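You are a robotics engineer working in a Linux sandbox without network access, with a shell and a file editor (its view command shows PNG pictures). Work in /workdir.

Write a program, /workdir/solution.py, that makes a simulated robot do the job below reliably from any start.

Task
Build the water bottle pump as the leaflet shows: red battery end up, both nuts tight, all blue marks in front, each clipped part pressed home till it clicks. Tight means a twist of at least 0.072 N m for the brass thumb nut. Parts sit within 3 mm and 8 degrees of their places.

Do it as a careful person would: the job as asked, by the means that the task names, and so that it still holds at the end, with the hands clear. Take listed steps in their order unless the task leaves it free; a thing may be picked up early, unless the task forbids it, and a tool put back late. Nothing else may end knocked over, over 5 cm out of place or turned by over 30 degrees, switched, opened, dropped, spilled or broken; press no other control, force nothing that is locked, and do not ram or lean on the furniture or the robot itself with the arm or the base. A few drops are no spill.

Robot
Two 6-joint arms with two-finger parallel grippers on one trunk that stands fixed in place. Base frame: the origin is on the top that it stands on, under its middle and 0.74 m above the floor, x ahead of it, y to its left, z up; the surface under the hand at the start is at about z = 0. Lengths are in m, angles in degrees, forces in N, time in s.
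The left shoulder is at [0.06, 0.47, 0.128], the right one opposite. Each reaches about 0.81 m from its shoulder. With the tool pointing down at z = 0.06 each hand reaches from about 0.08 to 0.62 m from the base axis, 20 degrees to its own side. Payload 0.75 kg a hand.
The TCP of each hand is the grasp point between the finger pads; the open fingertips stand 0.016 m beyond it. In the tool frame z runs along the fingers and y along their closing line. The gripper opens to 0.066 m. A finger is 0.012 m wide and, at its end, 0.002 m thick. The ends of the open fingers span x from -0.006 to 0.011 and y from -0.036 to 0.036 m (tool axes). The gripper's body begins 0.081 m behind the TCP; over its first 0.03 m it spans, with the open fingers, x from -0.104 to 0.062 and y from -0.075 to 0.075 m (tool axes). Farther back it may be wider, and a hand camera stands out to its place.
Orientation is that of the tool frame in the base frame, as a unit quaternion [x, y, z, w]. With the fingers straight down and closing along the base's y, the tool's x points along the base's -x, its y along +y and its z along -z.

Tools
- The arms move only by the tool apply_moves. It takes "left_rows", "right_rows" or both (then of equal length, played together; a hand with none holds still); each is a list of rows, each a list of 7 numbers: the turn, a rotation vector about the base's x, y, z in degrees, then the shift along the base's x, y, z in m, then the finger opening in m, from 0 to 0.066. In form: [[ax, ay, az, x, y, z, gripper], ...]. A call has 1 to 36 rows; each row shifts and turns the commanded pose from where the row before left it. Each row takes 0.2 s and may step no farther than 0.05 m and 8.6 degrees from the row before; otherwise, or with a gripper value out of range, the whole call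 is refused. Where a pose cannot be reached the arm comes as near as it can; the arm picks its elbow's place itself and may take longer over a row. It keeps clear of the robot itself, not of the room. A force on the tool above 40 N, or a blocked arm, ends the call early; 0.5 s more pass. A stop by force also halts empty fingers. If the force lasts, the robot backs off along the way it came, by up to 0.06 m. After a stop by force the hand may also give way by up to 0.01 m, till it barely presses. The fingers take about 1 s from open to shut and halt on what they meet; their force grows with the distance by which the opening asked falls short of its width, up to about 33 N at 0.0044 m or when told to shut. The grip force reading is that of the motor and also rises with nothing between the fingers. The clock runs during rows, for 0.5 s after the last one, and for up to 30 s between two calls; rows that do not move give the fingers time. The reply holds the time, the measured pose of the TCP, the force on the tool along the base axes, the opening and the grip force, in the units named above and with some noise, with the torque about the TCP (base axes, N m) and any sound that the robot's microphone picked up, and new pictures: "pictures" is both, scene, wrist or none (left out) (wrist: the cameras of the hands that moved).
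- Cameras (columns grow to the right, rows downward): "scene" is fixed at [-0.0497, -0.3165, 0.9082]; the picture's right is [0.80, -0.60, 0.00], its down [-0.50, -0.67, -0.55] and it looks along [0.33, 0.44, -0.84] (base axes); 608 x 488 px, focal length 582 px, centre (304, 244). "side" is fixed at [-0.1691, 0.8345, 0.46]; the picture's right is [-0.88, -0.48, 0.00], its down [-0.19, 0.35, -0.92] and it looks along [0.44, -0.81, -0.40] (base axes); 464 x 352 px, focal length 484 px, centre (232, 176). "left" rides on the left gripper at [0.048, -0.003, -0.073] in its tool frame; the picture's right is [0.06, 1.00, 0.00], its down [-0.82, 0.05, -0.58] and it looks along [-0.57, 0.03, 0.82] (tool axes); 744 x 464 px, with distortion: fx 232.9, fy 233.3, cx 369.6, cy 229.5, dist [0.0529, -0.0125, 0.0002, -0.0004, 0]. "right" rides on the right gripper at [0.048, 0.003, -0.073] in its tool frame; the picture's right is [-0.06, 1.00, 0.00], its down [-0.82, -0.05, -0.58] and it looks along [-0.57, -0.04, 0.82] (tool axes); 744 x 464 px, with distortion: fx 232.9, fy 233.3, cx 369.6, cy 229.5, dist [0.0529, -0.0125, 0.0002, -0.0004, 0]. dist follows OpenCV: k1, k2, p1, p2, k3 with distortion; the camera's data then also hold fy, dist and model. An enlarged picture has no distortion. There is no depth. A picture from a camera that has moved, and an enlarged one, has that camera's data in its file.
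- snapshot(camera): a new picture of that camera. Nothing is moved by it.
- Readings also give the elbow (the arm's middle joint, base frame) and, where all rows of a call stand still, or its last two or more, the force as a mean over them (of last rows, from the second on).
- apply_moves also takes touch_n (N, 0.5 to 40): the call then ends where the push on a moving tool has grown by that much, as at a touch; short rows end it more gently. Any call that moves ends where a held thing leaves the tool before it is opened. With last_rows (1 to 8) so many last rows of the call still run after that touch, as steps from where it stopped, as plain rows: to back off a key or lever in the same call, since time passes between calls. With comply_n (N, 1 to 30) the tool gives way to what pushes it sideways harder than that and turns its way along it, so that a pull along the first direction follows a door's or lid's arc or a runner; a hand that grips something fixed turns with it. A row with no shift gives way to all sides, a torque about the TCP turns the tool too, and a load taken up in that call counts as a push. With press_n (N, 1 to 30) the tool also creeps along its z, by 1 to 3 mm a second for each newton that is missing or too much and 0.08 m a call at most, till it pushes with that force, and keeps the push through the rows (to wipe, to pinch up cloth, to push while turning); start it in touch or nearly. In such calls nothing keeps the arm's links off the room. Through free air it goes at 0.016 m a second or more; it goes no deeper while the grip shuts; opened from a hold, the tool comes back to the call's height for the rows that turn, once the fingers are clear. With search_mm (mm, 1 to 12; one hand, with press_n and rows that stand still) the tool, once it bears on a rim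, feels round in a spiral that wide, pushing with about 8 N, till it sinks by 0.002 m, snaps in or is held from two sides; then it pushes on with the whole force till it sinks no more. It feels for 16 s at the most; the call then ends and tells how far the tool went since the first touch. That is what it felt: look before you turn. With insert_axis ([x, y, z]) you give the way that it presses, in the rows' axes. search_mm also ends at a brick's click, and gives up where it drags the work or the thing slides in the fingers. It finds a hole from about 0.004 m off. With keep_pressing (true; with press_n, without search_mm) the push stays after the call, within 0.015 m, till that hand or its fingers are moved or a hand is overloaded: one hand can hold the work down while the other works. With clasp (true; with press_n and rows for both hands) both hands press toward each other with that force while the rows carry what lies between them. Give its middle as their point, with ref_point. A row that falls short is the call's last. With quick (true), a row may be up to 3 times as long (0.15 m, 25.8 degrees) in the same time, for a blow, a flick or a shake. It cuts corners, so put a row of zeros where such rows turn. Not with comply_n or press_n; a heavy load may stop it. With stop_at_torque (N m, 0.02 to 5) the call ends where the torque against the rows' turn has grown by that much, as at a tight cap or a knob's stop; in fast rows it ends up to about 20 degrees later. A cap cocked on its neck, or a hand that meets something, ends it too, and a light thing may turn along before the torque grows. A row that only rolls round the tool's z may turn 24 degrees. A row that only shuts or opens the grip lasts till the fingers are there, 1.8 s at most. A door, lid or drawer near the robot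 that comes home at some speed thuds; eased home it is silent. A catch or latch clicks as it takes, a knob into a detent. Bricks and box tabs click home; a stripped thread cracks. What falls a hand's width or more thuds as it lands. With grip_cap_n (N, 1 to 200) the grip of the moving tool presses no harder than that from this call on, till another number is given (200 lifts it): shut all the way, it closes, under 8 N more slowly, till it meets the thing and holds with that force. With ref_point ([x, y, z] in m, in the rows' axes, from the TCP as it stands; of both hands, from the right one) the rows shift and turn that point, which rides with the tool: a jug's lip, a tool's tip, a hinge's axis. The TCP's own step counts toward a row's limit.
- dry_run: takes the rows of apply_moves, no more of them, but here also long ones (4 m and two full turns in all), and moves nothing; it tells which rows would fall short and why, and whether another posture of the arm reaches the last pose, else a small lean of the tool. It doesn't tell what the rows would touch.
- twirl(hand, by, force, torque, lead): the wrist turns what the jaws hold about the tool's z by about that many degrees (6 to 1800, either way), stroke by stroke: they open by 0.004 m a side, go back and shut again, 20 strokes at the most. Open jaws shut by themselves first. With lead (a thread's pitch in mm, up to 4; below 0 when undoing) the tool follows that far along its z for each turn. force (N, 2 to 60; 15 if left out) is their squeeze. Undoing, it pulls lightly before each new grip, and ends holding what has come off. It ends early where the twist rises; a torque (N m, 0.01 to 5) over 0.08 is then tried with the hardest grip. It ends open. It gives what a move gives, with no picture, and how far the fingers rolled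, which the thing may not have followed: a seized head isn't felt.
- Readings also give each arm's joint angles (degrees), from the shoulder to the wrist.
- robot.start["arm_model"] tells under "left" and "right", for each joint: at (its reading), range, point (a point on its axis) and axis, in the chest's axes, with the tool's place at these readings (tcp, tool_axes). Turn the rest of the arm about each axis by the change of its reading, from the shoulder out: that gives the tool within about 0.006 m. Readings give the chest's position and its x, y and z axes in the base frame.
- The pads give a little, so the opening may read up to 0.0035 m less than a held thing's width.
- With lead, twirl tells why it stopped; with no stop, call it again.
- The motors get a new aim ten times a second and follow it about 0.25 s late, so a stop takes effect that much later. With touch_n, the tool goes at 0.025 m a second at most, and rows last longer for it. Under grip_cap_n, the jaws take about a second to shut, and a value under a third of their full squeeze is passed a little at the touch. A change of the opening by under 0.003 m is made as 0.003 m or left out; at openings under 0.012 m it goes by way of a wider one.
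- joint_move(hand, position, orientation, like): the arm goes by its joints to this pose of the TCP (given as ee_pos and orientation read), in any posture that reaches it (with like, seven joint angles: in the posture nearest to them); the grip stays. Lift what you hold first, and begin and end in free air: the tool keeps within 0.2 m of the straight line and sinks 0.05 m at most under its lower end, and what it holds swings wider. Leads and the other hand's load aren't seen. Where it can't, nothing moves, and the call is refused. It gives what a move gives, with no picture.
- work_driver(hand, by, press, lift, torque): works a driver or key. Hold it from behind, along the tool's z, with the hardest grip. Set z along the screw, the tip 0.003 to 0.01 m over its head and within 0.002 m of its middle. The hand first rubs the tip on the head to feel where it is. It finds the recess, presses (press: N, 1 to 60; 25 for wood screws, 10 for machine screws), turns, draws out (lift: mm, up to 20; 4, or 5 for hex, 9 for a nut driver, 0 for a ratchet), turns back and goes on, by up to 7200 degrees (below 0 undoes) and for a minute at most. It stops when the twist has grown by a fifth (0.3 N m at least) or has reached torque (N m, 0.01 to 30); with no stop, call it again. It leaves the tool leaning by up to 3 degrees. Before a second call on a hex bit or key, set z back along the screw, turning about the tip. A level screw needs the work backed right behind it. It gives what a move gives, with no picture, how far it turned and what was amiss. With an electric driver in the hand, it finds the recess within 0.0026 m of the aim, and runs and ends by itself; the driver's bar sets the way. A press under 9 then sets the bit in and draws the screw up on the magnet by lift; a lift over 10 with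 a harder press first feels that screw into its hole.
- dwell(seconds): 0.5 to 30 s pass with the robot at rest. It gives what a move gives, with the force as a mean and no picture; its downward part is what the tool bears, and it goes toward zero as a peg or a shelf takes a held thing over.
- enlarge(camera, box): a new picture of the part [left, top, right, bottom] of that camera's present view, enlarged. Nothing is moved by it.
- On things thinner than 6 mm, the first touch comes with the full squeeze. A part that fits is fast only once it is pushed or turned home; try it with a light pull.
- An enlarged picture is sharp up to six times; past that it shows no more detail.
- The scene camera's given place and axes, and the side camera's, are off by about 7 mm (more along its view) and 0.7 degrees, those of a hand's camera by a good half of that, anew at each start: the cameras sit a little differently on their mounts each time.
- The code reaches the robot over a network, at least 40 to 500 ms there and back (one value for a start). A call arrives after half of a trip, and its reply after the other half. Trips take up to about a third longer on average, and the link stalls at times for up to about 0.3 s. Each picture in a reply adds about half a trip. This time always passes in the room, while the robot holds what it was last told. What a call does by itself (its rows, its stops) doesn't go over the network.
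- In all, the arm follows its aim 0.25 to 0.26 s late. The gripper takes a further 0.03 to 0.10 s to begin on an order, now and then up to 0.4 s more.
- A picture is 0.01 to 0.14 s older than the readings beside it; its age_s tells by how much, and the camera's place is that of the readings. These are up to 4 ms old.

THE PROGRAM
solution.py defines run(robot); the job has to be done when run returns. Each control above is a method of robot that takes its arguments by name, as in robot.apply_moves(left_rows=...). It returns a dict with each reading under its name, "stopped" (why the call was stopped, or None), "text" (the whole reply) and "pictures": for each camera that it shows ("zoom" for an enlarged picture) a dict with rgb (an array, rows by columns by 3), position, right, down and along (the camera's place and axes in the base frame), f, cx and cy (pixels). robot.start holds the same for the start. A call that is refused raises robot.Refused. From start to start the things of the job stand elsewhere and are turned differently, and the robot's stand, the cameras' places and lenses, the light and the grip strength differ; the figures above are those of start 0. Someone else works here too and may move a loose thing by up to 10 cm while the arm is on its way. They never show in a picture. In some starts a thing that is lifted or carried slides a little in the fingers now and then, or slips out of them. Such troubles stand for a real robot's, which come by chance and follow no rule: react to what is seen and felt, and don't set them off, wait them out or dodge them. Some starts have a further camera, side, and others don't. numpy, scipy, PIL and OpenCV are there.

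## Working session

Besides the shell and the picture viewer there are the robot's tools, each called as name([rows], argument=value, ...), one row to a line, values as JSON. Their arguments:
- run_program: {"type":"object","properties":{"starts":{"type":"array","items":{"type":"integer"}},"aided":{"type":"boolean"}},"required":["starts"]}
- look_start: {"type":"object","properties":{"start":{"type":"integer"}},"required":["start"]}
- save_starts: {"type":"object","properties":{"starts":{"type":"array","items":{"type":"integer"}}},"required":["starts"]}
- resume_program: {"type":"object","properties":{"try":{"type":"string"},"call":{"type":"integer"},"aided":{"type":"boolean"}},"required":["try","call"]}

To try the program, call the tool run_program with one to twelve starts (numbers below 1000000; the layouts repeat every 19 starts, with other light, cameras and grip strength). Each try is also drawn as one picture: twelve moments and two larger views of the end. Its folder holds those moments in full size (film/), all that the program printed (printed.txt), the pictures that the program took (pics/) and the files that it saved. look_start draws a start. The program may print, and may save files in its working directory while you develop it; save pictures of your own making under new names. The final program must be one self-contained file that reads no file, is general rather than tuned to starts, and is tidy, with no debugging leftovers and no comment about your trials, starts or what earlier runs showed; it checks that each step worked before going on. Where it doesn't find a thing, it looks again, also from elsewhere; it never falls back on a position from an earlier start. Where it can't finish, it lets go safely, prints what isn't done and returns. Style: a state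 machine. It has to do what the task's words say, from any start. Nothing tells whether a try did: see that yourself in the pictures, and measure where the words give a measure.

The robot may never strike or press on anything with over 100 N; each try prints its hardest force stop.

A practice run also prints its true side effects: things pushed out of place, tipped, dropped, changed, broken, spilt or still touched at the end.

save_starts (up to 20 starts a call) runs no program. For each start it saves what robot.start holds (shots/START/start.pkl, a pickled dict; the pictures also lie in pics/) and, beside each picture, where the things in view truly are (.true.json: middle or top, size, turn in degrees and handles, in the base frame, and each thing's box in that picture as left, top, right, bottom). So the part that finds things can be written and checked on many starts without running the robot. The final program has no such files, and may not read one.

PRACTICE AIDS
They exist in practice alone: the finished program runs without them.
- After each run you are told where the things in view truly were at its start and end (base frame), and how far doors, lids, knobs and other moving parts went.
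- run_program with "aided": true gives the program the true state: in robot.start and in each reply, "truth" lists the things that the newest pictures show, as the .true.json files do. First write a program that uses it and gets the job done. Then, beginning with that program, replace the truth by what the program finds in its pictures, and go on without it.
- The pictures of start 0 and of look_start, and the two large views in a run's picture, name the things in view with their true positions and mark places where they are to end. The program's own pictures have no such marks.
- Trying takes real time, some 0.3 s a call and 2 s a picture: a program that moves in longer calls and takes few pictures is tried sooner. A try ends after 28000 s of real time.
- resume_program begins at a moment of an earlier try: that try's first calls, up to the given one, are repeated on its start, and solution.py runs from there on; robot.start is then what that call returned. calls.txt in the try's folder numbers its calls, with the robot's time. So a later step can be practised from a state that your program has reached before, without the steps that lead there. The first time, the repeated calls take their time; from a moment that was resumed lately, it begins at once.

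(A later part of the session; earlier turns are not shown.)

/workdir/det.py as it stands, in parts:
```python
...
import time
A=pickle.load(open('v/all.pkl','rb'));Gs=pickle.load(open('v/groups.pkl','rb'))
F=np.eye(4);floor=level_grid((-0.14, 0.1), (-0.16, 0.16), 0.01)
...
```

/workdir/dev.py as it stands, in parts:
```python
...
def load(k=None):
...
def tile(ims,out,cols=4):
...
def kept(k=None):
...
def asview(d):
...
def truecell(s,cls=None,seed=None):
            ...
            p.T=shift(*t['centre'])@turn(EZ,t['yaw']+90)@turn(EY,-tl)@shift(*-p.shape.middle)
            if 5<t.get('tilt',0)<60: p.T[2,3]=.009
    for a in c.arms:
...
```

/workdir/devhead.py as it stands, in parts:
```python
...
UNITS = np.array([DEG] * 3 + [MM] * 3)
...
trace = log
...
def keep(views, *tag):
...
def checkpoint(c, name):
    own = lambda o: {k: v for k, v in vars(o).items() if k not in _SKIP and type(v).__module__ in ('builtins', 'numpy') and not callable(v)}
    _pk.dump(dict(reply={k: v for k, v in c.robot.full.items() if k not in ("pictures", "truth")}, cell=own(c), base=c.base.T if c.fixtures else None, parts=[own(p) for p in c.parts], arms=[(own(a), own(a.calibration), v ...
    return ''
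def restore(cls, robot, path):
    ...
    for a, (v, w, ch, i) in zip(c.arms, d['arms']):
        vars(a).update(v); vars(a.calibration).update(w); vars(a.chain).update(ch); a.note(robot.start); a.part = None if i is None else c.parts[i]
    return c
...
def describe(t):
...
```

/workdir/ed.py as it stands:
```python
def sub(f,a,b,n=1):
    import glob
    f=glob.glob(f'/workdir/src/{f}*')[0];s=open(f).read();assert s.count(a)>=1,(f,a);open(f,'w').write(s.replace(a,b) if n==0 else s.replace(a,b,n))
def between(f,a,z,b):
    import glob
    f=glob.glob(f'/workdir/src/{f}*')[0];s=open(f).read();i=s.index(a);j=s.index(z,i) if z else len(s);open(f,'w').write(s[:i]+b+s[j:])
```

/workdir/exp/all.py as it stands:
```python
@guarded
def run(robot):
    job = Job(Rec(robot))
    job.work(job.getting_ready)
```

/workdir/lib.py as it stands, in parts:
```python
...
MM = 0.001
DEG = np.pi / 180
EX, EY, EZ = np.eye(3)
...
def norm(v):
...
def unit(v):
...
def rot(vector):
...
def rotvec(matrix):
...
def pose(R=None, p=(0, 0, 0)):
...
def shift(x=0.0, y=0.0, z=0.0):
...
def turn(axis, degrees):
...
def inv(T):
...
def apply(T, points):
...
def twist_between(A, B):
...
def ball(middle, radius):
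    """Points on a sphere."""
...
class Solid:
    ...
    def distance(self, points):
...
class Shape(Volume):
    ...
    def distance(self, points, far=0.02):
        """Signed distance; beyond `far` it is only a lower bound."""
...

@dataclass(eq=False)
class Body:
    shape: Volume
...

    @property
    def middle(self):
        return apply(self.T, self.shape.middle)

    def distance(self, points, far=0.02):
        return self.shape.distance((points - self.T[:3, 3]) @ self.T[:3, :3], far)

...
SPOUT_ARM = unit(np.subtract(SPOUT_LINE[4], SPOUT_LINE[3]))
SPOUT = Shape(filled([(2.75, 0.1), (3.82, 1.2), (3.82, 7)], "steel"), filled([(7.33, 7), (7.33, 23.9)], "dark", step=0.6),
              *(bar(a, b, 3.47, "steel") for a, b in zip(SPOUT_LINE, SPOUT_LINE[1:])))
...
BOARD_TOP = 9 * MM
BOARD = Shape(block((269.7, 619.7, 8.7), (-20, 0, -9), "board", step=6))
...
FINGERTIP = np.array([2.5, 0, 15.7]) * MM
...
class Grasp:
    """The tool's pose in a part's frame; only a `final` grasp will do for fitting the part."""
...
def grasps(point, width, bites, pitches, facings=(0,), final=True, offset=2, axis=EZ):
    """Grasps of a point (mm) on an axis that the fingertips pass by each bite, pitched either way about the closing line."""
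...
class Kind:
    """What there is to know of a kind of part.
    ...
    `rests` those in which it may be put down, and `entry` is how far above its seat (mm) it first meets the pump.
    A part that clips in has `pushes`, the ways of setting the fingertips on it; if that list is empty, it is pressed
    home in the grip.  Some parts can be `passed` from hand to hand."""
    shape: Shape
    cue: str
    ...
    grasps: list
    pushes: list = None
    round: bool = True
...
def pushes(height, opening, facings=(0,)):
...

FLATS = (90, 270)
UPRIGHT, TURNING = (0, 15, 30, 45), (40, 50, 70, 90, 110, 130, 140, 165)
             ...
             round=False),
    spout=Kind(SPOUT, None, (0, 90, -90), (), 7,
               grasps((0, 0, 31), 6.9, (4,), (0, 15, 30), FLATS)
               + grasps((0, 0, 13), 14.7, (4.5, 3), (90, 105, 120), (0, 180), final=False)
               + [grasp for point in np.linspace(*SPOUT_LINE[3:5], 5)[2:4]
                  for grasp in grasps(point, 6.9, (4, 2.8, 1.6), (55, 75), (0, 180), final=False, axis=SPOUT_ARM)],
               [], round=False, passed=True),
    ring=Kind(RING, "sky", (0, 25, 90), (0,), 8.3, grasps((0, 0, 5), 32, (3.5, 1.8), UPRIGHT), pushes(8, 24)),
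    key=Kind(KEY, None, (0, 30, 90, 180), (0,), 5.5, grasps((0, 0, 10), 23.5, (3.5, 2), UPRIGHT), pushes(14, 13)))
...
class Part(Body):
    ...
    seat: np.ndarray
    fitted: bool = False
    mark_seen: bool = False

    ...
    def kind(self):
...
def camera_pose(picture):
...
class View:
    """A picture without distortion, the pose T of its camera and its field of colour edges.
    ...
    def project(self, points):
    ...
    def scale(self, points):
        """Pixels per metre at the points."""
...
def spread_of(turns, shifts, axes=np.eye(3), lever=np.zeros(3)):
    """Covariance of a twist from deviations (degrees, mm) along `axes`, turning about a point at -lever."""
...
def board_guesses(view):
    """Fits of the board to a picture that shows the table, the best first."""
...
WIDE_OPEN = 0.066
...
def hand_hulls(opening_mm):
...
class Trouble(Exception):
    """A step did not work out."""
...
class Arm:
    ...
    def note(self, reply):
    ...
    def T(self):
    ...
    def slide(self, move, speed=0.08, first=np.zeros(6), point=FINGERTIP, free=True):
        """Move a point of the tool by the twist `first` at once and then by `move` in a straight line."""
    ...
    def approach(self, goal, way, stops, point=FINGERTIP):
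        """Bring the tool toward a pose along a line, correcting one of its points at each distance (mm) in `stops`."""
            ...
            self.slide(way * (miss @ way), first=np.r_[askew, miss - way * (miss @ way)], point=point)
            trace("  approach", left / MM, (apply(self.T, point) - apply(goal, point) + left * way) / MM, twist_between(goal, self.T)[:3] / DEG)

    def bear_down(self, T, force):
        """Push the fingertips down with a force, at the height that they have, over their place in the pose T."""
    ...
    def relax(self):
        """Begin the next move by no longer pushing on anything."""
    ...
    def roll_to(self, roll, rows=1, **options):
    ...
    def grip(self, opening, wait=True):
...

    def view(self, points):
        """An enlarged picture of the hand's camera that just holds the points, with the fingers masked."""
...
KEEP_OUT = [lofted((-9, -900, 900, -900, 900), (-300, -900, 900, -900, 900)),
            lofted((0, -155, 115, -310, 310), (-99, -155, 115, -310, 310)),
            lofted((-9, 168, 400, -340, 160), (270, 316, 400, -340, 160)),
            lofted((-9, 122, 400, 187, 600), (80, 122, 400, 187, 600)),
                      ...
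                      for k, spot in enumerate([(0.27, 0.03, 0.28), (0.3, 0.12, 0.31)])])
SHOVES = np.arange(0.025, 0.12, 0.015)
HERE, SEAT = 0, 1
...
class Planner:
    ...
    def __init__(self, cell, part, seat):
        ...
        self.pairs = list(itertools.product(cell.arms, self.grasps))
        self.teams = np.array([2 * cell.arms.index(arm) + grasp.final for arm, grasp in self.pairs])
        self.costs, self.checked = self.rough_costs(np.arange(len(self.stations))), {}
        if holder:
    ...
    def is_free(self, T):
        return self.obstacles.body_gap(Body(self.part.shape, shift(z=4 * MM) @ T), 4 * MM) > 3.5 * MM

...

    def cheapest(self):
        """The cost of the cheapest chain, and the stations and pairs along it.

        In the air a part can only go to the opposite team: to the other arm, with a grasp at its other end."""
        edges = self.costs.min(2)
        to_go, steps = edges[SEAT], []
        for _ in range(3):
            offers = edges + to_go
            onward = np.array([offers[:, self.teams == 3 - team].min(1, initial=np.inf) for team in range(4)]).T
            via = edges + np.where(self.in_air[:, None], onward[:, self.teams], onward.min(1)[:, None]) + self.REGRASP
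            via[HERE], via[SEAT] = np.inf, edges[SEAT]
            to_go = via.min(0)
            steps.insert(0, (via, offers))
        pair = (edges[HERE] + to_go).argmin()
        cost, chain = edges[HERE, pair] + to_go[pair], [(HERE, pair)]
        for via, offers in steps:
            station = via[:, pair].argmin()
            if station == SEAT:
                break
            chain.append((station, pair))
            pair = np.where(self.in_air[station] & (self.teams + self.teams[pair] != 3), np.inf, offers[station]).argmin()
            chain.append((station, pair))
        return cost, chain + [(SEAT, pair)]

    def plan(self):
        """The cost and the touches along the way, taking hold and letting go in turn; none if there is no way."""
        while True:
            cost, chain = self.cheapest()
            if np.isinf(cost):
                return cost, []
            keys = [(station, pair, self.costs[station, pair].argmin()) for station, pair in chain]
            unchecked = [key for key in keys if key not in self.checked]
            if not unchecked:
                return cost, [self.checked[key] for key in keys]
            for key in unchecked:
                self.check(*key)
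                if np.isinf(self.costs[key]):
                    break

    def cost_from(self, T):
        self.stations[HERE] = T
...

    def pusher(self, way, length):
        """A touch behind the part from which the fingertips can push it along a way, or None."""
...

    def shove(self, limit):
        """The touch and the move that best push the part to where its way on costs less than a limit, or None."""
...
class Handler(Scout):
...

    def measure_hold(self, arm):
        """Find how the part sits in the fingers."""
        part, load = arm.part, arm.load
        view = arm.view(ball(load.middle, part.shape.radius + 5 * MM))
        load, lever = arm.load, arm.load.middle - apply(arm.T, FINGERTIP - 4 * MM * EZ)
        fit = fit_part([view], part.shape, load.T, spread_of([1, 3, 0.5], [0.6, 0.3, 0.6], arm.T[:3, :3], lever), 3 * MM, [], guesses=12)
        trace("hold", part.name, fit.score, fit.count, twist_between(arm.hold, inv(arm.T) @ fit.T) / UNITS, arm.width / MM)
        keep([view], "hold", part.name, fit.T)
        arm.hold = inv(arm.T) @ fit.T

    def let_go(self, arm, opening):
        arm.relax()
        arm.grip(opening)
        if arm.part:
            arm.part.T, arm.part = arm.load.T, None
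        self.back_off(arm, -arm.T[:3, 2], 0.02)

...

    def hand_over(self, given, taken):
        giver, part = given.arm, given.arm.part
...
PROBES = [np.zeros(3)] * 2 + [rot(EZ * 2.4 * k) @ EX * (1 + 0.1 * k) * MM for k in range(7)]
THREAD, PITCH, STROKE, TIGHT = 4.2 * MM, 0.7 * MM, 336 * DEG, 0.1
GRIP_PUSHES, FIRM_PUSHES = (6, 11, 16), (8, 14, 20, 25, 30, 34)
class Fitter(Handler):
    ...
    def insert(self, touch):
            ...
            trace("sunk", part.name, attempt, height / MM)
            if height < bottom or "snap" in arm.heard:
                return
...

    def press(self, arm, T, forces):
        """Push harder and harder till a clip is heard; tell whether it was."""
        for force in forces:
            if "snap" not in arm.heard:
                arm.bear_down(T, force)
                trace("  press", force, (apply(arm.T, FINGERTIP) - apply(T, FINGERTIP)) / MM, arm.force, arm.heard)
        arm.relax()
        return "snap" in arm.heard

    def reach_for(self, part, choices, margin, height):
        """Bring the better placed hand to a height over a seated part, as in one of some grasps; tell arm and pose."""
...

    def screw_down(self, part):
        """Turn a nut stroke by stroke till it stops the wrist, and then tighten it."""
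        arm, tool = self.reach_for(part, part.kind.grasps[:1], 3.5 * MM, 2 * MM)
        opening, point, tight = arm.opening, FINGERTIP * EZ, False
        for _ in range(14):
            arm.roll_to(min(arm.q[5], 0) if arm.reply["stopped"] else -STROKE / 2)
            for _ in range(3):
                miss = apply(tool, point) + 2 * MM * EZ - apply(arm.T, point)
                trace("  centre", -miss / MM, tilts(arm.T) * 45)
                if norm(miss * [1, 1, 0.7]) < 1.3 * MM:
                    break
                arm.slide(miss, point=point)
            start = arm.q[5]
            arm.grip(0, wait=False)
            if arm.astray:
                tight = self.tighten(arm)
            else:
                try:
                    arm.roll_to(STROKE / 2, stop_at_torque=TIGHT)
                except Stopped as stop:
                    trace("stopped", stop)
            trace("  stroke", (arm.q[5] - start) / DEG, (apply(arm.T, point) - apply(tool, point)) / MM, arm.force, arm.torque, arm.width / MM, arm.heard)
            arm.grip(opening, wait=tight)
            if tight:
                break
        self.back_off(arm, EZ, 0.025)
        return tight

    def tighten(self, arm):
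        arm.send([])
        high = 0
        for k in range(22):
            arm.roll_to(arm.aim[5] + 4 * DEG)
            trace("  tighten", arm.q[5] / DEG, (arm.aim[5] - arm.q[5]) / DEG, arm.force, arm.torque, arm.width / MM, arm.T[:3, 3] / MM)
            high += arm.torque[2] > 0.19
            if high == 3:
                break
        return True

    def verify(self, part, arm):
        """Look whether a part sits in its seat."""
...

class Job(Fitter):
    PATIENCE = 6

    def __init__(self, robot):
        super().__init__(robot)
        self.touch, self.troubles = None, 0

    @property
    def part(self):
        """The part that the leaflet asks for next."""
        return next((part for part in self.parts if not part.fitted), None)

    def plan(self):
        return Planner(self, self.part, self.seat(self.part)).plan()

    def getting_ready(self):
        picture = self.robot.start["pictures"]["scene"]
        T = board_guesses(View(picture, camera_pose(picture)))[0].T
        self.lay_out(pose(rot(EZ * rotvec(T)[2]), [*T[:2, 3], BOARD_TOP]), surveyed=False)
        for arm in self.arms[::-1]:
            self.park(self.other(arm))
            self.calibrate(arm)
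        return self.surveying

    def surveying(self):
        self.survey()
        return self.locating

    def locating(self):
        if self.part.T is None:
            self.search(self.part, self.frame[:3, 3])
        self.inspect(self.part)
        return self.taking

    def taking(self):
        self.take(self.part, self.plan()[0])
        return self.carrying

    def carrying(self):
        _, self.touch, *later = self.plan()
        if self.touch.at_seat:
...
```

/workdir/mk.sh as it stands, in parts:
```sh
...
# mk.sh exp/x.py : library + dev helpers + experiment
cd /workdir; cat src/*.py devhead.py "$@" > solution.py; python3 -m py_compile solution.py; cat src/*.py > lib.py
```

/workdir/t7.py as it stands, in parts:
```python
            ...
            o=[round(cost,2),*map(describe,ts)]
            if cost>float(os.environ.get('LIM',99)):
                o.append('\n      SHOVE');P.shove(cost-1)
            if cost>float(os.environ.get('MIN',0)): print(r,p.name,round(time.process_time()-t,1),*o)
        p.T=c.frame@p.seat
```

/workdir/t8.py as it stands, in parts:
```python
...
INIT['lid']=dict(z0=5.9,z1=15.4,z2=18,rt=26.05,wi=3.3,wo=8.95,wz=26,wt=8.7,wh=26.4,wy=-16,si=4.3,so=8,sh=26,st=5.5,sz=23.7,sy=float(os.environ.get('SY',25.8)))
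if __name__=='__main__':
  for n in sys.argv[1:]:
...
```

```bash
cd /workdir && export OMP_NUM_THREADS=1 OPENBLAS_NUM_THREADS=1; python3 - <<'E'
from dev import *
from tru import things
A=pickle.load(open('v/all.pkl','rb'));print(type(A),list(A)[:8] if isinstance(A,dict) else len(A))
ims=[]
def crop(v,p,lab):
    c=v.project(p);r=0.065*v.scale(p)
    M=np.float32([[190/r,0,190-190/r*c.real],[0,190/r,190-190/r*c.imag]])
    im=cv2.warpAffine((255*(v.rgb/255.)**.7).astype(np.uint8),M,(380,380),flags=cv2.INTER_CUBIC);cv2.putText(im,lab,(4,14),0,.5,(0,255,255));ims.append(im)
for s,r in ((0,13),(2,13),(6,13),(13,13),(15,13),(7,14),(9,14),(4,14)):
    p=np.array([t['centre'] for t in things(s) if 'spout' in t['name']][0])
    vs=[v for d in kept(f'{r}:{s}') for v in d.get('views',[d])]
    def sc(d):
        l=apply(inv(d['T']),p);px=d['f']*l[:2]/l[2]
        return d['f']/l[2]*(abs(px)<[d['centre'].real*.7,d['centre'].imag*.7]).all()*(d['f']/l[2]<5500)
    crop(asview(max(vs,key=sc)),p,str(s))
tile(ims,'v/a.png',4)
E
```

```text
<class 'list'> 532
```

View /workdir/v/a.png

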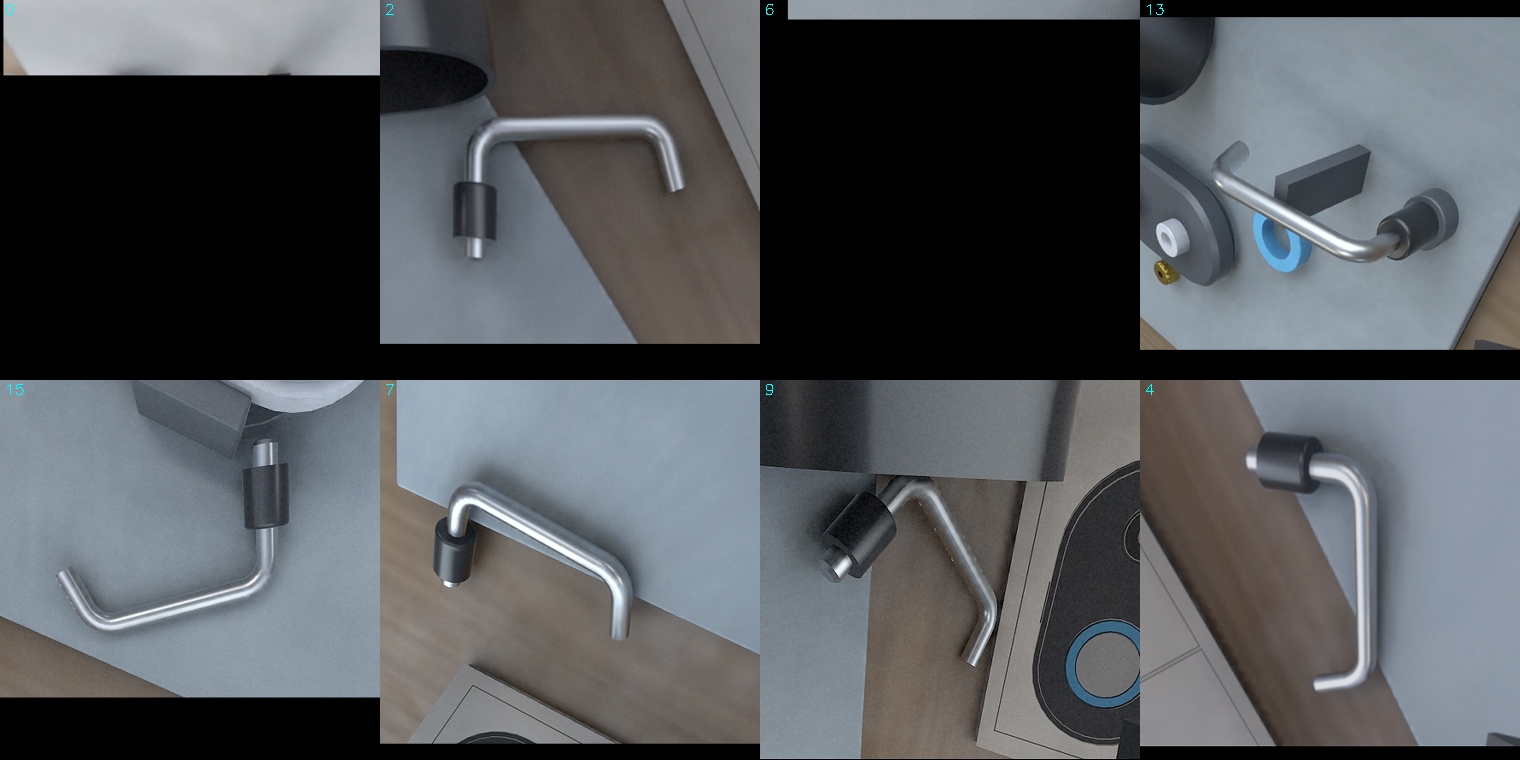

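```bash
cd /workdir && export OMP_NUM_THREADS=1 OPENBLAS_NUM_THREADS=1; python3 - <<'E'
from ed import *
between('c_t',"    spout=Kind(","    ring=Kind",'''    spout=Kind(SPOUT, None, (0, 90, -90), (), 7,
               grasps((0, 0, 31), 6.9, (4,), (0, 15, 30), FLATS) + grasps((0, 0, 32), 6.9, (4,), (45,), FLATS)
               + grasps((0, 0, 13), 14.7, (4.5, 3), (90, 105, 120), BROADSIDES, final=False)
               + grasps((0, 38, 46.3), 6.9, (4, 2.8, 1.6), (45, 60, 80), BROADSIDES, final=False, axis=SPOUT_ARM),
               [], round=False, passed=True),
''')
sub('c_t',"FLATS = (90, 270)","FLATS, BROADSIDES = (90, 270), (0, 15, 35, 145, 165, 180, 195, 215, 325, 345)")
sub('h_',"        self.teams = np.array([2 * cell.arms.index(arm) + grasp.final for arm, grasp in self.pairs])\n",
'''        self.takers = np.flatnonzero([grasp.final for _, grasp in self.pairs])
        self.clashes = np.array([[0 if giver is not taker and taken.final and not given.final else np.inf
                                  for taker, taken in self.pairs] for giver, given in self.pairs])
''')
between('h_',"    def cheapest(","    def cost_from",'''    def cheapest(self):
        """The cost of the cheapest chain, and the stations and pairs along it."""
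        edges = self.costs.min(2)
        meetings = self.in_air & np.isfinite(edges[:, self.takers] + edges[SEAT, self.takers]).any(1)
        passing = ((edges + edges[SEAT])[meetings][:, None, self.takers] + self.clashes[:, self.takers]).min(2)
        to_go, steps = edges[SEAT], []
        for _ in range(3):
            offers = edges + np.where(self.in_air[:, None], edges[SEAT], to_go)
            via = edges + offers.min(1)[:, None] + self.REGRASP
            via[meetings] = edges[meetings] + passing + self.REGRASP
            via[HERE], via[SEAT] = np.inf, edges[SEAT]
            to_go = via.min(0)
            steps.insert(0, (via, offers))
        pair = (edges[HERE] + to_go).argmin()
        cost, chain = edges[HERE, pair] + to_go[pair], [(HERE, pair)]
        for via, offers in steps:
            station = via[:, pair].argmin()
            if station == SEAT:
                break
            chain.append((station, pair))
            pair = (offers[station] + (self.clashes[pair] if self.in_air[station] else 0)).argmin()
            chain.append((station, pair))
        return cost, chain + [(SEAT, pair)]

    def plan(self):
        """The cost and the touches along the way, taking hold and letting go in turn; none if there is no way."""
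        while True:
            cost, chain = self.cheapest()
            if np.isinf(cost):
                return cost, []
            keys = [(station, pair, self.costs[station, pair].argmin()) for station, pair in chain]
            unchecked = [key for key in keys if key not in self.checked]
            passing = tuple(pair for station, pair in chain if self.in_air[station])
            if passing and hands_gap(*(self.pairs[pair][1] for pair in passing)) < 4.5 * MM:
                self.clashes[passing] = np.inf
            elif not unchecked:
                return cost, [self.checked[key] for key in keys]
            for key in unchecked:
                self.check(*key)

''')
sub('h_',"@dataclass\nclass Touch",'''def hands_gap(given, taken):
    """The room between a hand that holds a part and the hand that comes to take it."""
    giver = Body(hand_hulls(round(given.width / MM + 8)), given.T)
    takers = [Body(hand_hulls(round(taken.width / MM + 14)), taken.T @ shift(z=-back)) for back in (0, 0.015, 0.03)]
    return min(one.distance(apply(other.T, other.shape.points)).min()
               for taker in takers for one, other in itertools.permutations((giver, taker)))


@dataclass
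class Touch''')
sub('h_',"4 * MM) > 3.5 * MM","4 * MM) > 2.5 * MM")
s=open('dev.py').read()
s=s.replace("            if 5<t.get","""            if n=='spout':
                Ts=[p.T@shift(*p.shape.middle)@turn(EZ,a)@shift(*-p.shape.middle) for a in range(-25,26)]
                g=[c.zones.distance(apply(T,p.shape.hull)).min() for T in Ts];p.T=shift(z=max(0,-max(g)))@Ts[np.argmax(g)] if tl else p.T
            if 5<t.get""")
open('dev.py','w').write(s)
E
./mk.sh exp/all.py;  python3 t7.py spout $(seq 0 18)
```

```text
0 spout 1.3 1.91 r(49,-18 t7@-1 x@-91 p90 c0.0 o7.0) r(25,1 t50@113 x@120 p90 c0.0 o7.0) l(24,3 t40@-60 x@-166 p0 c0.0 o7.0) l(34,11 t0@0 x@-90 p0 c0.0 o3.0)
1 spout 0.7 1.65 r(47,-16 t0@82 x@-8 p90 c0.0 o7.0) r(24,1 t51@103 x@-90 p90 c0.0 o7.0) l(24,4 t40@-90 x@8 p0 c0.0 o7.0) l(34,11 t0@0 x@90 p0 c0.0 o3.0)
2 spout 0.7 1.9 r(44,-10 t12@173 x@-128 p90 c0.0 o4.5) r(24,1 t51@103 x@-90 p90 c0.0 o7.0) l(24,4 t40@-90 x@8 p0 c0.0 o7.0) l(34,11 t0@0 x@90 p0 c0.0 o3.0)
3 spout 0.6 1.69 r(37,-10 t11@-123 x@-128 p90 c0.0 o7.0) r(24,1 t51@103 x@-90 p90 c0.0 o7.0) l(24,4 t40@-90 x@8 p0 c0.0 o7.0) l(34,11 t0@0 x@90 p0 c0.0 o3.0)
4 spout 0.6 1.86 r(45,-12 t4@-129 x@-39 p90 c0.0 o7.0) r(24,1 t51@103 x@-90 p90 c0.0 o7.0) l(24,4 t40@-90 x@-172 p0 c0.0 o7.0) l(34,6 t0@0 x@-90 p0 c0.0 o3.0)
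5 spout 0.7 1.71 r(41,-12 t5@173 x@-150 p90 c0.0 o7.0) r(24,1 t51@103 x@-90 p90 c0.0 o7.0) l(24,4 t40@-90 x@8 p0 c0.0 o7.0) l(34,11 t0@0 x@90 p0 c0.0 o3.0)
6 spout 1.6 2.18 r(36,-22 t19@-20 x@104 p90 c0.0 o4.5) r(26,-1 t50@127 x@120 p90 c0.0 o7.0) l(24,2 t40@-60 x@-134 p0 c0.0 o7.0) l(34,6 t0@0 x@-90 p0 c0.0 o3.0)
7 spout 1.3 2.05 r(45,-15 t12@-96 x@-94 p74 c0.0 o4.5) r(28,3 t35@74 x@160 p74 c0.0 o7.0) l(25,6 t42@-97 x@160 p15 c0.0 o7.0) l(34,11 t15@90 x@-90 p15 c0.0 o3.0)
8 spout 0.6 1.66 r(42,-12 t9@-60 x@-60 p90 c0.0 o7.0) r(24,1 t51@103 x@-90 p90 c0.0 o7.0) l(24,4 t40@-90 x@8 p0 c0.0 o7.0) l(34,11 t0@0 x@90 p0 c0.0 o3.0)
9 spout 0.7 1.87 r(45,-16 t6@23 x@-138 p105 c0.0 o7.0) r(26,-1 t65@125 x@-63 p105 c0.0 o7.0) l(24,2 t40@-60 x@-134 p0 c0.0 o7.0) l(34,6 t0@0 x@-90 p0 c0.0 o3.0)
10 spout 1.1 1.88 r(35,-17 t5@52 x@-128 p105 c0.0 o7.0) r(23,3 t40@60 x@-120 p105 c0.0 o7.0) l(25,6 t65@-120 x@150 p0 c0.0 o7.0) l(34,11 t0@0 x@-90 p0 c0.0 o3.0)
11 spout 0.9 1.7 r(45,-16 t4@85 x@130 p90 c0.0 o7.0) r(24,1 t51@103 x@-90 p90 c0.0 o7.0) l(24,4 t40@-90 x@8 p0 c0.0 o7.0) l(34,11 t0@0 x@90 p0 c0.0 o3.0)
12 spout 0.9 1.79 r(35,-23 t12@-76 x@-81 p90 c0.0 o7.0) r(24,1 t51@103 x@-90 p90 c0.0 o7.0) l(24,4 t40@-90 x@-172 p0 c0.0 o7.0) l(34,6 t0@0 x@-90 p0 c0.0 o3.0)
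13 spout 0.6 1.66 r(40,-21 t45@90 x@90 p45 c0.0 o7.0) r(34,10 t45@90 x@90 p45 c0.0 o3.0)
14 spout 0.8 1.75 r(41,-12 t6@134 x@-136 p90 c0.0 o7.0) r(24,1 t51@103 x@-90 p90 c0.0 o7.0) l(24,4 t40@-90 x@8 p0 c0.0 o7.0) l(34,11 t0@0 x@90 p0 c0.0 o3.0)
15 spout 52.4 inf 
      SHOVE 3.44 [ 42.5  -73.61   0.  ] l(40,15 t30@-120 x@60 p74 c0 o7.0)
16 spout 1.2 2.08 r(45,-9 t11@-82 x@-92 p74 c0.0 o4.5) r(28,3 t35@74 x@160 p74 c0.0 o7.0) l(25,6 t42@-97 x@160 p15 c0.0 o7.0) l(34,11 t15@90 x@-90 p15 c0.0 o3.0)
17 spout 0.7 1.7 r(41,-12 t11@-57 x@118 p90 c0.0 o7.0) r(24,1 t51@103 x@90 p90 c0.0 o7.0) l(24,4 t40@-90 x@-172 p0 c0.0 o7.0) l(34,6 t0@0 x@-90 p0 c0.0 o3.0)
18 spout 0.7 1.68 r(43,-16 t11@-19 x@-24 p90 c0.0 o7.0) r(24,1 t51@103 x@-90 p90 c0.0 o7.0) l(24,4 t40@-90 x@-172 p0 c0.0 o7.0) l(34,6 t0@0 x@-90 p0 c0.0 o3.0)
```

```bash
cd /workdir && export OMP_NUM_THREADS=1 OPENBLAS_NUM_THREADS=1; python3 - <<'E'
from ed import *
sub('c_t',"(0, 90, -90), (), 7,","(0, 90, -90), (90, -90), 7,")
sub('c_t',"(4, 2.8, 1.6), (45, 60, 80)","(3.5, 1.8), (45, 65, 85, 125)")
sub('c_t',"    fitted: bool = False\n","    secured: bool = False\n    fitted: bool = False\n")
between('h_',"    def cost_from(","    def pusher",'''    def taking_cost(self, T, limit):
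        """The least cost, up to a limit, of taking the part from a pose."""
        self.stations[HERE] = T
        costs = self.rough_costs(np.array([HERE]))[0]
        for pair, spin in zip(*np.unravel_index(costs.argsort(None), costs.shape)):
            if costs[pair, spin] < limit:
                limit = min(limit, costs[pair, spin] + self.extra_cost(Touch(*self.pairs[pair], T @ self.spins[spin])))
        return limit

''')
between('h_',"    def shove(",None,'''    def shove(self):
        """The touch and the move that best push a low part to where it is much easier to take, or None."""
        start, middle, found = self.part.T, self.part.middle, None
        *width, height = np.ptp(apply(start, self.part.shape.hull), axis=0)
        best = self.taking_cost(start, 4) - 1.2 if height < max(width) else 0
        level = unit(max(start[:3, 1:3].T * [1, 1, 0], key=norm))
        for slant, quarter in itertools.product((0, -20, 20), range(4)):
            way = rot(EZ * (90 * quarter + slant) * DEG) @ level
            for length in list(itertools.takewhile(lambda length: self.is_free(shift(*length * way) @ start), SHOVES))[1:]:
                drop = np.ptp([floor_height(self.cell.frame, point) for point in (middle, *ball(middle + length * way, 0.01))])
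                effort = 4 * length + 0.01 * abs(slant) + 60 * drop
                cost = effort + self.taking_cost(shift(*length * way) @ start, best - effort)
                if cost < best - 0.01 and (touch := self.pusher(way, length + 5 * MM)):
                    best, found = cost, (touch, (length + 5 * MM) * way)
        if found:
            trace("shove", self.part.name, best, found[1] / MM, describe(found[0]))
        return found
''')
# arm
sub('e_',"""            trace("  approach", left / MM, (apply(self.T, point) - apply(goal, point) + left * way) / MM, twist_between(goal, self.T)[:3] / DEG)
""","""            trace("  approach", left / MM, (apply(self.T, point) - apply(goal, point) + left * way) / MM, twist_between(goal, self.T)[:3] / DEG, self.force)
            if self.lessons > 1 and norm(apply(goal, point) - left * way - apply(self.T, point)) > 7 * MM:
                raise Trouble(f"the {self.name} hand has met something")
""")
sub('e_',"    def view(self, points):",'''    def wait(self, seconds):
        self.note(self.robot.dwell(seconds=seconds))

    def view(self, points):''')
# handling
between('i_',"    def measure_hold(","    def let_go",'''    def measure_hold(self, arm):
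        """Find how the part sits in the fingers, where it may have slid."""
        part, load = arm.part, arm.load
        if arm.width < 0.5 * MM:
            raise Trouble(f"the {part.name} has slipped out of the fingers")
        view = arm.view(ball(load.middle, part.shape.radius + 7 * MM))
        load, lever = arm.load, arm.load.middle - apply(arm.T, FINGERTIP - 4 * MM * EZ)
        askew = 5 if arm.grasp.is_pinch else 1
        snug, slid = (fit_part([view], part.shape, load.T, spread_of([askew, turned, askew / 2], [moved, 0.3, moved], arm.T[:3, :3], lever),
                               (2 + 2 * moved) * MM, [], guesses=4 * turned) for turned, moved in ((3, 0.6), (8, 3)))
        fit = slid if merit(slid) > 1.2 * merit(snug) else snug
        trace("hold", part.name, snug.score, slid.score, fit.count, twist_between(arm.hold, inv(arm.T) @ fit.T) / UNITS, arm.width / MM)
        keep([view], "hold", part.name, fit.T)
        arm.hold = inv(arm.T) @ fit.T

''')
sub('i_',"    def hand_over(",'''    def shove(self, part, touch, move):
        arm = touch.arm
        arm.opening = touch.opening
        self.close_in(arm, touch.tool, touch.tool[:3, 2], STANDOFF, 0)
        part.T = shift(*move) @ part.T
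        arm.approach(part.T @ touch.grasp.T, unit(move), np.linspace(norm(move) / MM, 0, 2 + int(norm(move) / 0.02)))
        self.back_off(arm, -arm.T[:3, 2], 0.02)

    def hand_over(''')
# fitting
between('j_',"    def press(","    def reach_for",'''    def press(self, arm, T, forces):
        """Push harder and harder till a clip is heard; tell whether it was."""
        for force in forces:
            if not arm.clicked:
                arm.bear_down(T, force)
                trace("  press", force, (apply(arm.T, FINGERTIP) - apply(T, FINGERTIP)) / MM, arm.force, arm.heard)
        arm.relax()
        return arm.clicked

''')
sub('j_','if height < bottom or "snap" in arm.heard:','if height < bottom or arm.clicked:')
sub('e_',"    @property\n    def load(",'''    @property
    def clicked(self):
        return "snap" in self.heard or "click" in self.heard

    @property
    def load(''')
between('j_',"    def screw_down(",None,'''    def screw_down(self, part):
        """Turn a nut stroke by stroke till it stops the wrist, and then tighten it; tell whether it is tight."""
        arm, tool = self.reach_for(part, part.kind.grasps[:1], 3.5 * MM, 2 * MM)
        opening, point, idle, seated, tight = arm.opening, FINGERTIP * EZ, [], False, False
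        for _ in range(14):
            arm.roll_to(min(arm.q[5], 0) if seated else -STROKE / 2)
            for _ in range(3):
                miss = apply(tool, point) + 2 * MM * EZ - apply(arm.T, point)
                trace("  centre", -miss / MM, tilts(arm.T) * 45)
                if norm(miss * [1, 1, 0.8]) < 1.5 * MM:
                    break
                arm.slide(0.7 * miss, point=point)
            start = arm.q[5]
            arm.grip(0, wait=seated)
            try:
                if seated:
                    seated, tight = False, self.tighten(arm, np.median(idle or [IDLE_TORQUE]))
                else:
                    arm.roll_to(STROKE / 2, stop_at_torque=SEATING_TORQUE)
                    idle.append(arm.torque[2])
            except Stopped:
                seated = True
            trace("  stroke", (arm.q[5] - start) / DEG, (apply(arm.T, point) - apply(tool, point)) / MM, arm.force, arm.torque, arm.width / MM, arm.heard)
            gripped = arm.width > 9 * MM
            arm.grip(opening, wait=tight or not gripped)
            if tight or not gripped:
                break
        self.back_off(arm, EZ, 0.025)
        return tight and gripped

    def tighten(self, arm, idle):
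        """Roll on in small steps till the twist is well over what is asked; a stop on torque would spring back and undo it."""
        for _ in range(24):
            arm.roll_to(arm.aim[5] + 3.5 * DEG)
            trace("  tighten", arm.q[5] / DEG, arm.torque[2], idle, arm.width / MM)
            if arm.torque[2] - idle > 1.8 * TIGHT:
                return True
        return False

    def examine(self, part):
        """Look how a part sits in the pump; tell whether it is in its seat, but for what fastening it will make up."""
        arm, body = self.arms[1], Body(part.shape, self.seat(part))
        views, screens = self.pump_views(arm, body), self.screens(arm, [part])
        self.measure_pump(views, part, [body, *screens])
        fit = fit_part(views, part.shape, shift(z=THREAD * (part.name == "nut")) @ self.seat(part), spread_of(3, [1.5, 1.5, 3]),
                       5 * MM, screens, guesses=4)
        offset = twist_between(self.seat(part), fit.T)
        trace("RESULT", part.name, fit.score, offset / UNITS)
        keep(views, "result", part.name, fit.T)
        if fit.score < 0.2:
            return False
        part.T = fit.T
        return norm(offset[3:5]) < 3 * MM and offset[5] < (8 if part.name == "nut" or part.kind.pushes else 2.5) * MM
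''')
sub('j_',"THREAD, PITCH, STROKE, TIGHT = 4.2 * MM, 0.7 * MM, 336 * DEG, 0.1","THREAD, STROKE = 4.2 * MM, 336 * DEG\nTIGHT, SEATING_TORQUE, IDLE_TORQUE = 0.072, 0.1, 0.1")
sub('c_t',"               [], round=False, passed=True),","               pushes(23.9, 9, FLATS), round=False, passed=True),")
sub('c_t','''on it; if that list is empty, it is pressed
    home in the grip.  Some parts''','''on it.
    Some parts''')
sub('c_t',"    pushes: list = None","    pushes: list = ()")
between('k_',"class Job(",None,'''class Job(Fitter):
    PATIENCE = 8

    def __init__(self, robot):
        super().__init__(robot)
        self.setbacks, self.last_seen = 0, None

    @property
    def part(self):
        """The part that the leaflet asks for next."""
        return next((part for part in self.parts if not part.fitted), None)

    @property
    def holder(self):
        return next((arm for arm in self.arms if arm.part), None)

    def plan(self, planner):
        cost, touches = planner.plan()
        trace("plan", self.part.name, cost, *map(describe, touches))
        if not touches:
            raise Trouble(f"there is no way to bring the {self.part.name} to its seat")
        return touches

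    def planner(self):
        return Planner(self, self.part, self.seat(self.part))

    def getting_ready(self):
        picture = self.robot.snapshot(camera="scene")["pictures"]["scene"]
        T = board_guesses(View(picture, camera_pose(picture)))[0].T
        self.lay_out(pose(rot(EZ * rotvec(T)[2]), [*T[:2, 3], BOARD_TOP]), surveyed=False)
        for arm in self.arms[::-1]:
            self.park(self.other(arm))
            self.calibrate(arm)
        return self.surveying

    def surveying(self):
        self.survey()
        self.last_seen = self.frame[:3, 3]
        return self.locating

    def locating(self):
        if self.part.T is None:
            self.search(self.part, self.last_seen)
        self.inspect(self.part)
        return self.taking

    def taking(self):
        if shove := self.planner().shove():
            self.shove(self.part, *shove)
            self.setbacks += 1
            return self.locating
        self.take(self.part, self.plan(self.planner())[0])
        return self.carrying

    def carrying(self):
        _, touch, *later = self.plan(self.planner())
        if touch.at_seat:
            self.insert(touch)
            return self.releasing
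        self.setbacks += 0.5
        if touch.in_air:
            self.hand_over(touch, later[0])
            return self.carrying
        self.put_down(touch)
        return self.locating

    def releasing(self):
        arm, part = self.holder, self.part
        if part.kind.pushes:
            part.secured = self.press(arm, arm.T, GRIP_PUSHES)
        self.let_go(arm, float(np.clip(arm.width + 7 * MM, 0.013, WIDE_OPEN)))
        return self.checking

    def checking(self):
        part = self.part
        if not self.examine(part) and not part.secured:
            self.setbacks += 1
            return self.locating
        if part.name == "nut":
            return self.screwing
        return self.clipping if part.kind.pushes and not part.secured else self.going_on

    def screwing(self):
        if not self.screw_down(self.part):
            raise Trouble("the nut does not get tight")
        return self.going_on

    def clipping(self):
        if not self.push_home(self.part):
            trace("NO CLICK", self.part.name)
        return self.going_on

    def going_on(self):
        part = self.part
        part.T, part.fitted = self.seat(part), True
        self.setbacks, self.last_seen = 0, self.frame[:3, 3]
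        return self.locating if self.part else self.finishing

    def finishing(self):
        for arm in self.arms:
            self.park(arm)

    def recovering(self):
        """Get the hands clear, see whether they still hold what they should, and go on from there."""
        if self.last_seen is None:
            return self.getting_ready
        for arm in sorted(self.arms, key=lambda arm: bool(arm.part)):
            arm.wait(1.2 if arm.part else 0.5)
            if arm.part and arm.width < 0.5 * MM:
                self.last_seen, arm.part.T, arm.part = arm.load.middle, None, None
            if self.obstacles(arm=arm).arm_gap(arm, arm.q) < 8 * MM:
                arm.trim *= 0
                arm.relax()
                self.back_off(arm, EZ if arm.part else -arm.T[:3, 2], 0.02)
        if self.holder:
            self.measure_hold(self.holder)
            return self.carrying
        if not self.part:
            return self.finishing
        place = self.last_seen if self.part.T is None else self.part.middle
        over_seat = norm((place - self.seat(self.part)[:3, 3])[:2]) < 0.045 and place[2] > 0.05
        return self.checking if over_seat else self.locating

    def giving_up(self):
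        """Lay down what is held and take the hands away."""
        return self.finishing

    def work(self, state):
        while state and self.setbacks < self.PATIENCE:
            try:
                trace("STATE", state.__name__, self.part and self.part.name, checkpoint(self, state.__name__))
                state = state()
            except (Trouble, self.robot.Refused) as trouble:
                trace("TROUBLE", trouble)
                self.setbacks, state = self.setbacks + 1, self.recovering
''')
s=open('devhead.py').read()
s=s.replace("arms=[(own(a), own","arms=[(dict(own(a), grasp=a.grasp and vars(a.grasp)), own")
s=s.replace("a.note(robot.start); a.part","a.grasp = a.grasp and Grasp(**a.grasp); a.note(robot.start); a.part")
open('devhead.py','w').write(s)
s=open('t7.py').read()
s=s.replace("""            if cost>float(os.environ.get('LIM',99)):
                o.append('\\n      SHOVE');P.shove(cost-1)
            if cost>""","""            sh=P.shove()
            if sh: o=[o[0],'SHOVE',o[-1]]
            if sh or cost>""")
open('t7.py','w').write(s)
E
./mk.sh exp/all.py; MIN=2.3 python3 t7.py all $(seq 0 18) | cut -c1-200
```

```text
0 motor 0.8 2.83 l(41,34 t0@35 x@-55 p90 c0.0 o7.0) l(24,13 t0@-170 x@-20 p90 c0.0 o7.0) l(23,13 t45@-20 x@-20 p45 c0.0 o7.0) l(34,10 t45@-90 x@90 p45 c0.0 o3.0)
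1 motor 0.9 2.99 l(42,34 t20@57 x@57 p70 c0.0 o7.0) l(23,13 t20@-20 x@-20 p70 c0.0 o7.0) l(23,13 t45@-20 x@-20 p45 c0.0 o7.0) l(34,10 t45@-90 x@90 p45 c0.0 o3.0)
1 shell 1.5 inf SHOVE 0.83 [-10.44 -74.27   0.  ] l(46,12 t45@-90 x@76 p96 c0 o7.0)
2 motor 0.5 inf
4 motor 1.0 2.81 l(24,0 t0@-174 x@13 p90 c0.0 o7.0) l(24,12 t0@150 x@-120 p90 c0.0 o7.0) l(23,12 t45@60 x@-120 p45 c0.0 o7.0) l(34,5 t45@-90 x@-90 p45 c0.0 o3.0)
4 shell 1.1 inf SHOVE 0.79 [ 4.7  44.75  0.  ] r(42,0 t45@90 x@-31 p86 c0 o7.0)
5 motor 0.5 2.87 l(28,11 t47@62 x@-88 p45 c0.25 o4.5) l(34,11 t45@-90 x@-90 p45 c0.25 o3.0)
5 shell 5.0 2.46 r(35,-7 t50@-7 x@-7 p140 c0.0 o7.0) r(20,6 t40@120 x@-60 p140 c0.0 o7.0) l(24,8 t0@0 x@30 p0 c0.0 o4.5) l(34,8 t0@0 x@90 p0 c0.0 o3.0)
6 head 3.0 3.93 l(14,35 t50@43 x@-137 p130 c0.0 o7.0) l(24,7 t40@80 x@80 p130 c0.0 o7.0) l(24,9 t45@-100 x@80 p45 c0.0 o7.0) l(23,14 t45@-15 x@-15 p45 c0.0 o7.0) l(24,14 t0@0 x@120 p0 c0.0 o7.0) l(34,
6 motor 1.0 2.81 l(25,0 t0@-126 x@73 p90 c0.0 o7.0) l(24,12 t0@150 x@-120 p90 c0.0 o7.0) l(23,12 t45@60 x@-120 p45 c0.0 o7.0) l(34,5 t45@-90 x@-90 p45 c0.0 o3.0)
6 shell 3.0 2.4 l(48,-5 t44@-78 x@-78 p46 c0.24 o7.0) l(20,1 t46@-120 x@60 p46 c0.24 o7.0) l(24,-1 t0@0 x@-30 p0 c0.0 o4.5) l(34,4 t0@0 x@-90 p0 c0.0 o3.0)
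7 shell 2.3 inf SHOVE 1.17 [ -10.98 -104.42    0.  ] l(46,19 t15@-90 x@-80 p94 c0 o7.0)
8 motor 1.0 2.88 l(27,17 t0@-46 x@-136 p90 c0.0 o7.0) l(24,13 t0@-170 x@-20 p90 c0.0 o7.0) l(23,13 t45@-20 x@-20 p45 c0.0 o7.0) l(34,10 t45@-90 x@90 p45 c0.0 o3.0)
8 shell 1.8 inf SHOVE 0.94 [  -9.15 -104.6     0.  ] l(45,15 t30@-90 x@-163 p92 c0 o7.0)
9 motor 0.7 2.77 l(37,13 t0@-50 x@-140 p90 c0.0 o7.0) l(24,13 t0@-170 x@-20 p90 c0.0 o7.0) l(23,13 t45@-20 x@-20 p45 c0.0 o7.0) l(34,5 t45@-90 x@90 p45 c0.0 o3.0)
9 shell 2.1 2.78 r(41,-15 t36@94 x@94 p54 c0.48 o7.0) r(17,9 t54@120 x@-60 p54 c0.48 o7.0) l(14,7 t0@0 x@-150 p0 c0.0 o4.5) l(34,4 t0@0 x@-90 p0 c0.0 o3.0)
10 motor 0.9 2.78 l(26,38 t0@-167 x@103 p90 c0.0 o7.0) l(24,13 t0@-170 x@-20 p90 c0.0 o7.0) l(23,13 t45@-20 x@-20 p45 c0.0 o7.0) l(34,10 t45@-90 x@90 p45 c0.0 o3.0)
10 shell 6.7 inf SHOVE 0.78 [-25.36  54.38   0.  ] r(45,-13 t30@120 x@-60 p60 c0 o7.0)
11 head 0.9 inf
11 motor 1.0 2.78 l(40,36 t0@115 x@25 p90 c0.0 o7.0) l(24,13 t0@-170 x@-20 p90 c0.0 o7.0) l(23,13 t45@-20 x@-20 p45 c0.0 o7.0) l(34,10 t45@-90 x@90 p45 c0.0 o3.0)
11 shell 3.6 2.45 l(43,20 t60@-28 x@152 p30 c0.12 o7.0) l(21,8 t30@-140 x@-140 p30 c0.12 o7.0) l(24,4 t0@0 x@130 p0 c0.0 o4.5) l(34,8 t0@0 x@90 p0 c0.0 o3.0)
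12 head 2.2 3.04 l(17,35 t20@143 x@143 p110 c0.0 o7.0) l(24,6 t20@80 x@80 p110 c0.0 o7.0) l(24,7 t45@-100 x@80 p45 c0.0 o7.0) l(35,5 t45@-105 x@-105 p45 c0.0 o3.0)
12 motor 0.9 2.77 l(20,13 t0@123 x@33 p90 c0.0 o7.0) l(24,13 t0@-170 x@-20 p90 c0.0 o7.0) l(23,13 t45@-20 x@-20 p45 c0.0 o7.0) l(34,5 t45@-90 x@90 p45 c0.0 o3.0)
12 shell 3.3 3.9 l(48,-7 t36@-88 x@-88 p54 c0.48 o7.0) l(20,1 t54@-120 x@60 p54 c0.48 o7.0) l(24,-1 t0@0 x@-30 p0 c0.0 o4.5) l(34,4 t0@0 x@-90 p0 c0.0 o3.0)
13 shell 3.4 2.76 r(39,-9 t36@92 x@92 p54 c0.48 o7.0) r(28,5 t54@120 x@-60 p54 c0.48 o7.0) l(24,2 t0@0 x@30 p0 c0.0 o4.5) l(34,8 t0@0 x@90 p0 c0.0 o3.0)
14 motor 1.1 3.04 l(27,9 t15@25 x@115 p90 c0.0 o4.5) l(24,13 t0@150 x@-120 p90 c0.0 o7.0) l(23,12 t45@60 x@-120 p45 c0.0 o7.0) l(34,10 t45@-90 x@-90 p45 c0.0 o3.0)
15 spout 7.6 inf SHOVE 0.54 [-13.02  73.86   0.  ] l(44,5 t15@-150 x@-119 p85 c0 o7.0)
16 head 2.1 3.73 l(14,34 t40@118 x@118 p140 c0.0 o7.0) l(21,9 t50@-100 x@80 p140 c0.0 o7.0) l(21,8 t45@80 x@-100 p45 c0.0 o7.0) l(26,4 t45@-30 x@-30 p45 c0.0 o7.0) l(27,4 t0@0 x@-15 p0 c0.0 o7.0) l(34
16 motor 0.9 3.01 l(27,11 t15@1 x@91 p90 c0.0 o4.5) l(24,10 t0@-170 x@-20 p90 c0.0 o7.0) l(23,10 t45@-20 x@-20 p45 c0.0 o7.0) l(34,10 t45@-90 x@90 p45 c0.0 o3.0)
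16 shell 1.9 inf SHOVE 1.51 [ -23.62 -102.31    0.  ] l(46,15 t30@-90 x@144 p96 c0 o7.0)
17 motor 0.8 2.78 l(25,32 t0@-128 x@142 p90 c0.0 o7.0) l(24,13 t0@-170 x@-20 p90 c0.0 o7.0) l(23,13 t45@-20 x@-20 p45 c0.0 o7.0) l(34,5 t45@-90 x@90 p45 c0.0 o3.0)
17 shell 0.8 inf SHOVE 2.08 [12.4  43.26  0.  ] r(43,-5 t45@90 x@-31 p115 c0 o7.0)
18 shell 1.9 inf
```

```bash
cd /workdir && export OMP_NUM_THREADS=1 OPENBLAS_NUM_THREADS=1; python3 - <<'E'
from ed import *
sub('h_',"SHOVES = np.arange(0.025, 0.12, 0.015)","SHOVES = np.arange(0.008, 0.12, 0.012)")
E
./mk.sh exp/all.py; cat > top.py <<'E'
from dev import *
def top(c,mid,r=.13,n=480,extra=()):
    im=np.full((n,n,3),255,np.uint8);k=n/2/r
    def px(P): return np.c_[n/2-(P[:,1]-mid[1])*k,n/2-(P[:,0]-mid[0])*k].astype(int)
    for b in [*c.bodies(),*extra]:
        P=apply(b.T,b.shape.hull if hasattr(b.shape,'hull') else b.shape.points)
        if b.shape is BOARD: cv2.polylines(im,[cv2.convexHull(px(P))],True,(0,0,0));continue
        for p,z in zip(px(P),P[:,2]): cv2.circle(im,tuple(map(int,p)),1,(int(np.clip(z*2500,0,255)),0 if hasattr(b,'name') else 150,200),-1)
        if hasattr(b,'name'): cv2.putText(im,b.name,tuple(map(int,px(b.middle[None])[0])),0,.45,(0,0,0))
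    for z in KEEP_OUT[2:]: cv2.polylines(im,[cv2.convexHull(px(apply(c.frame,z)))],True,(255,0,0))
    return im
if __name__=='__main__':
    ims=[]
    for a in sys.argv[1:]:
        s,n=a.split(',');c=truecell(int(s))
        for p in c.parts:
            if p.name==n: break
            p.T=c.seat(p)
        ims.append(top(c,p.middle));print(a,p.middle)
    tile(ims,'v/a.png',3)
E
python3 top.py 2,motor 11,head 18,shell; MIN=9 python3 t7.py motor,head,shell 2 11 18 17 16 | cut -c1-200
```

```text
2,motor [0.23 0.43 0.01]
11,head [0.48 0.25 0.01]
18,shell [ 0.46 -0.01  0.04]
2 motor 0.5 inf
11 head 0.9 inf
18 shell 2.1 inf SHOVE 0.89 [ -8.95 -35.9    0.  ] l(47,6 t45@-90 x@31 p86 c0 o7.0)
17 shell 0.8 inf
16 shell 2.8 inf SHOVE 1.55 [16.42 71.13  0.  ] r(42,1 t45@90 x@-31 p81 c0 o7.0)
```

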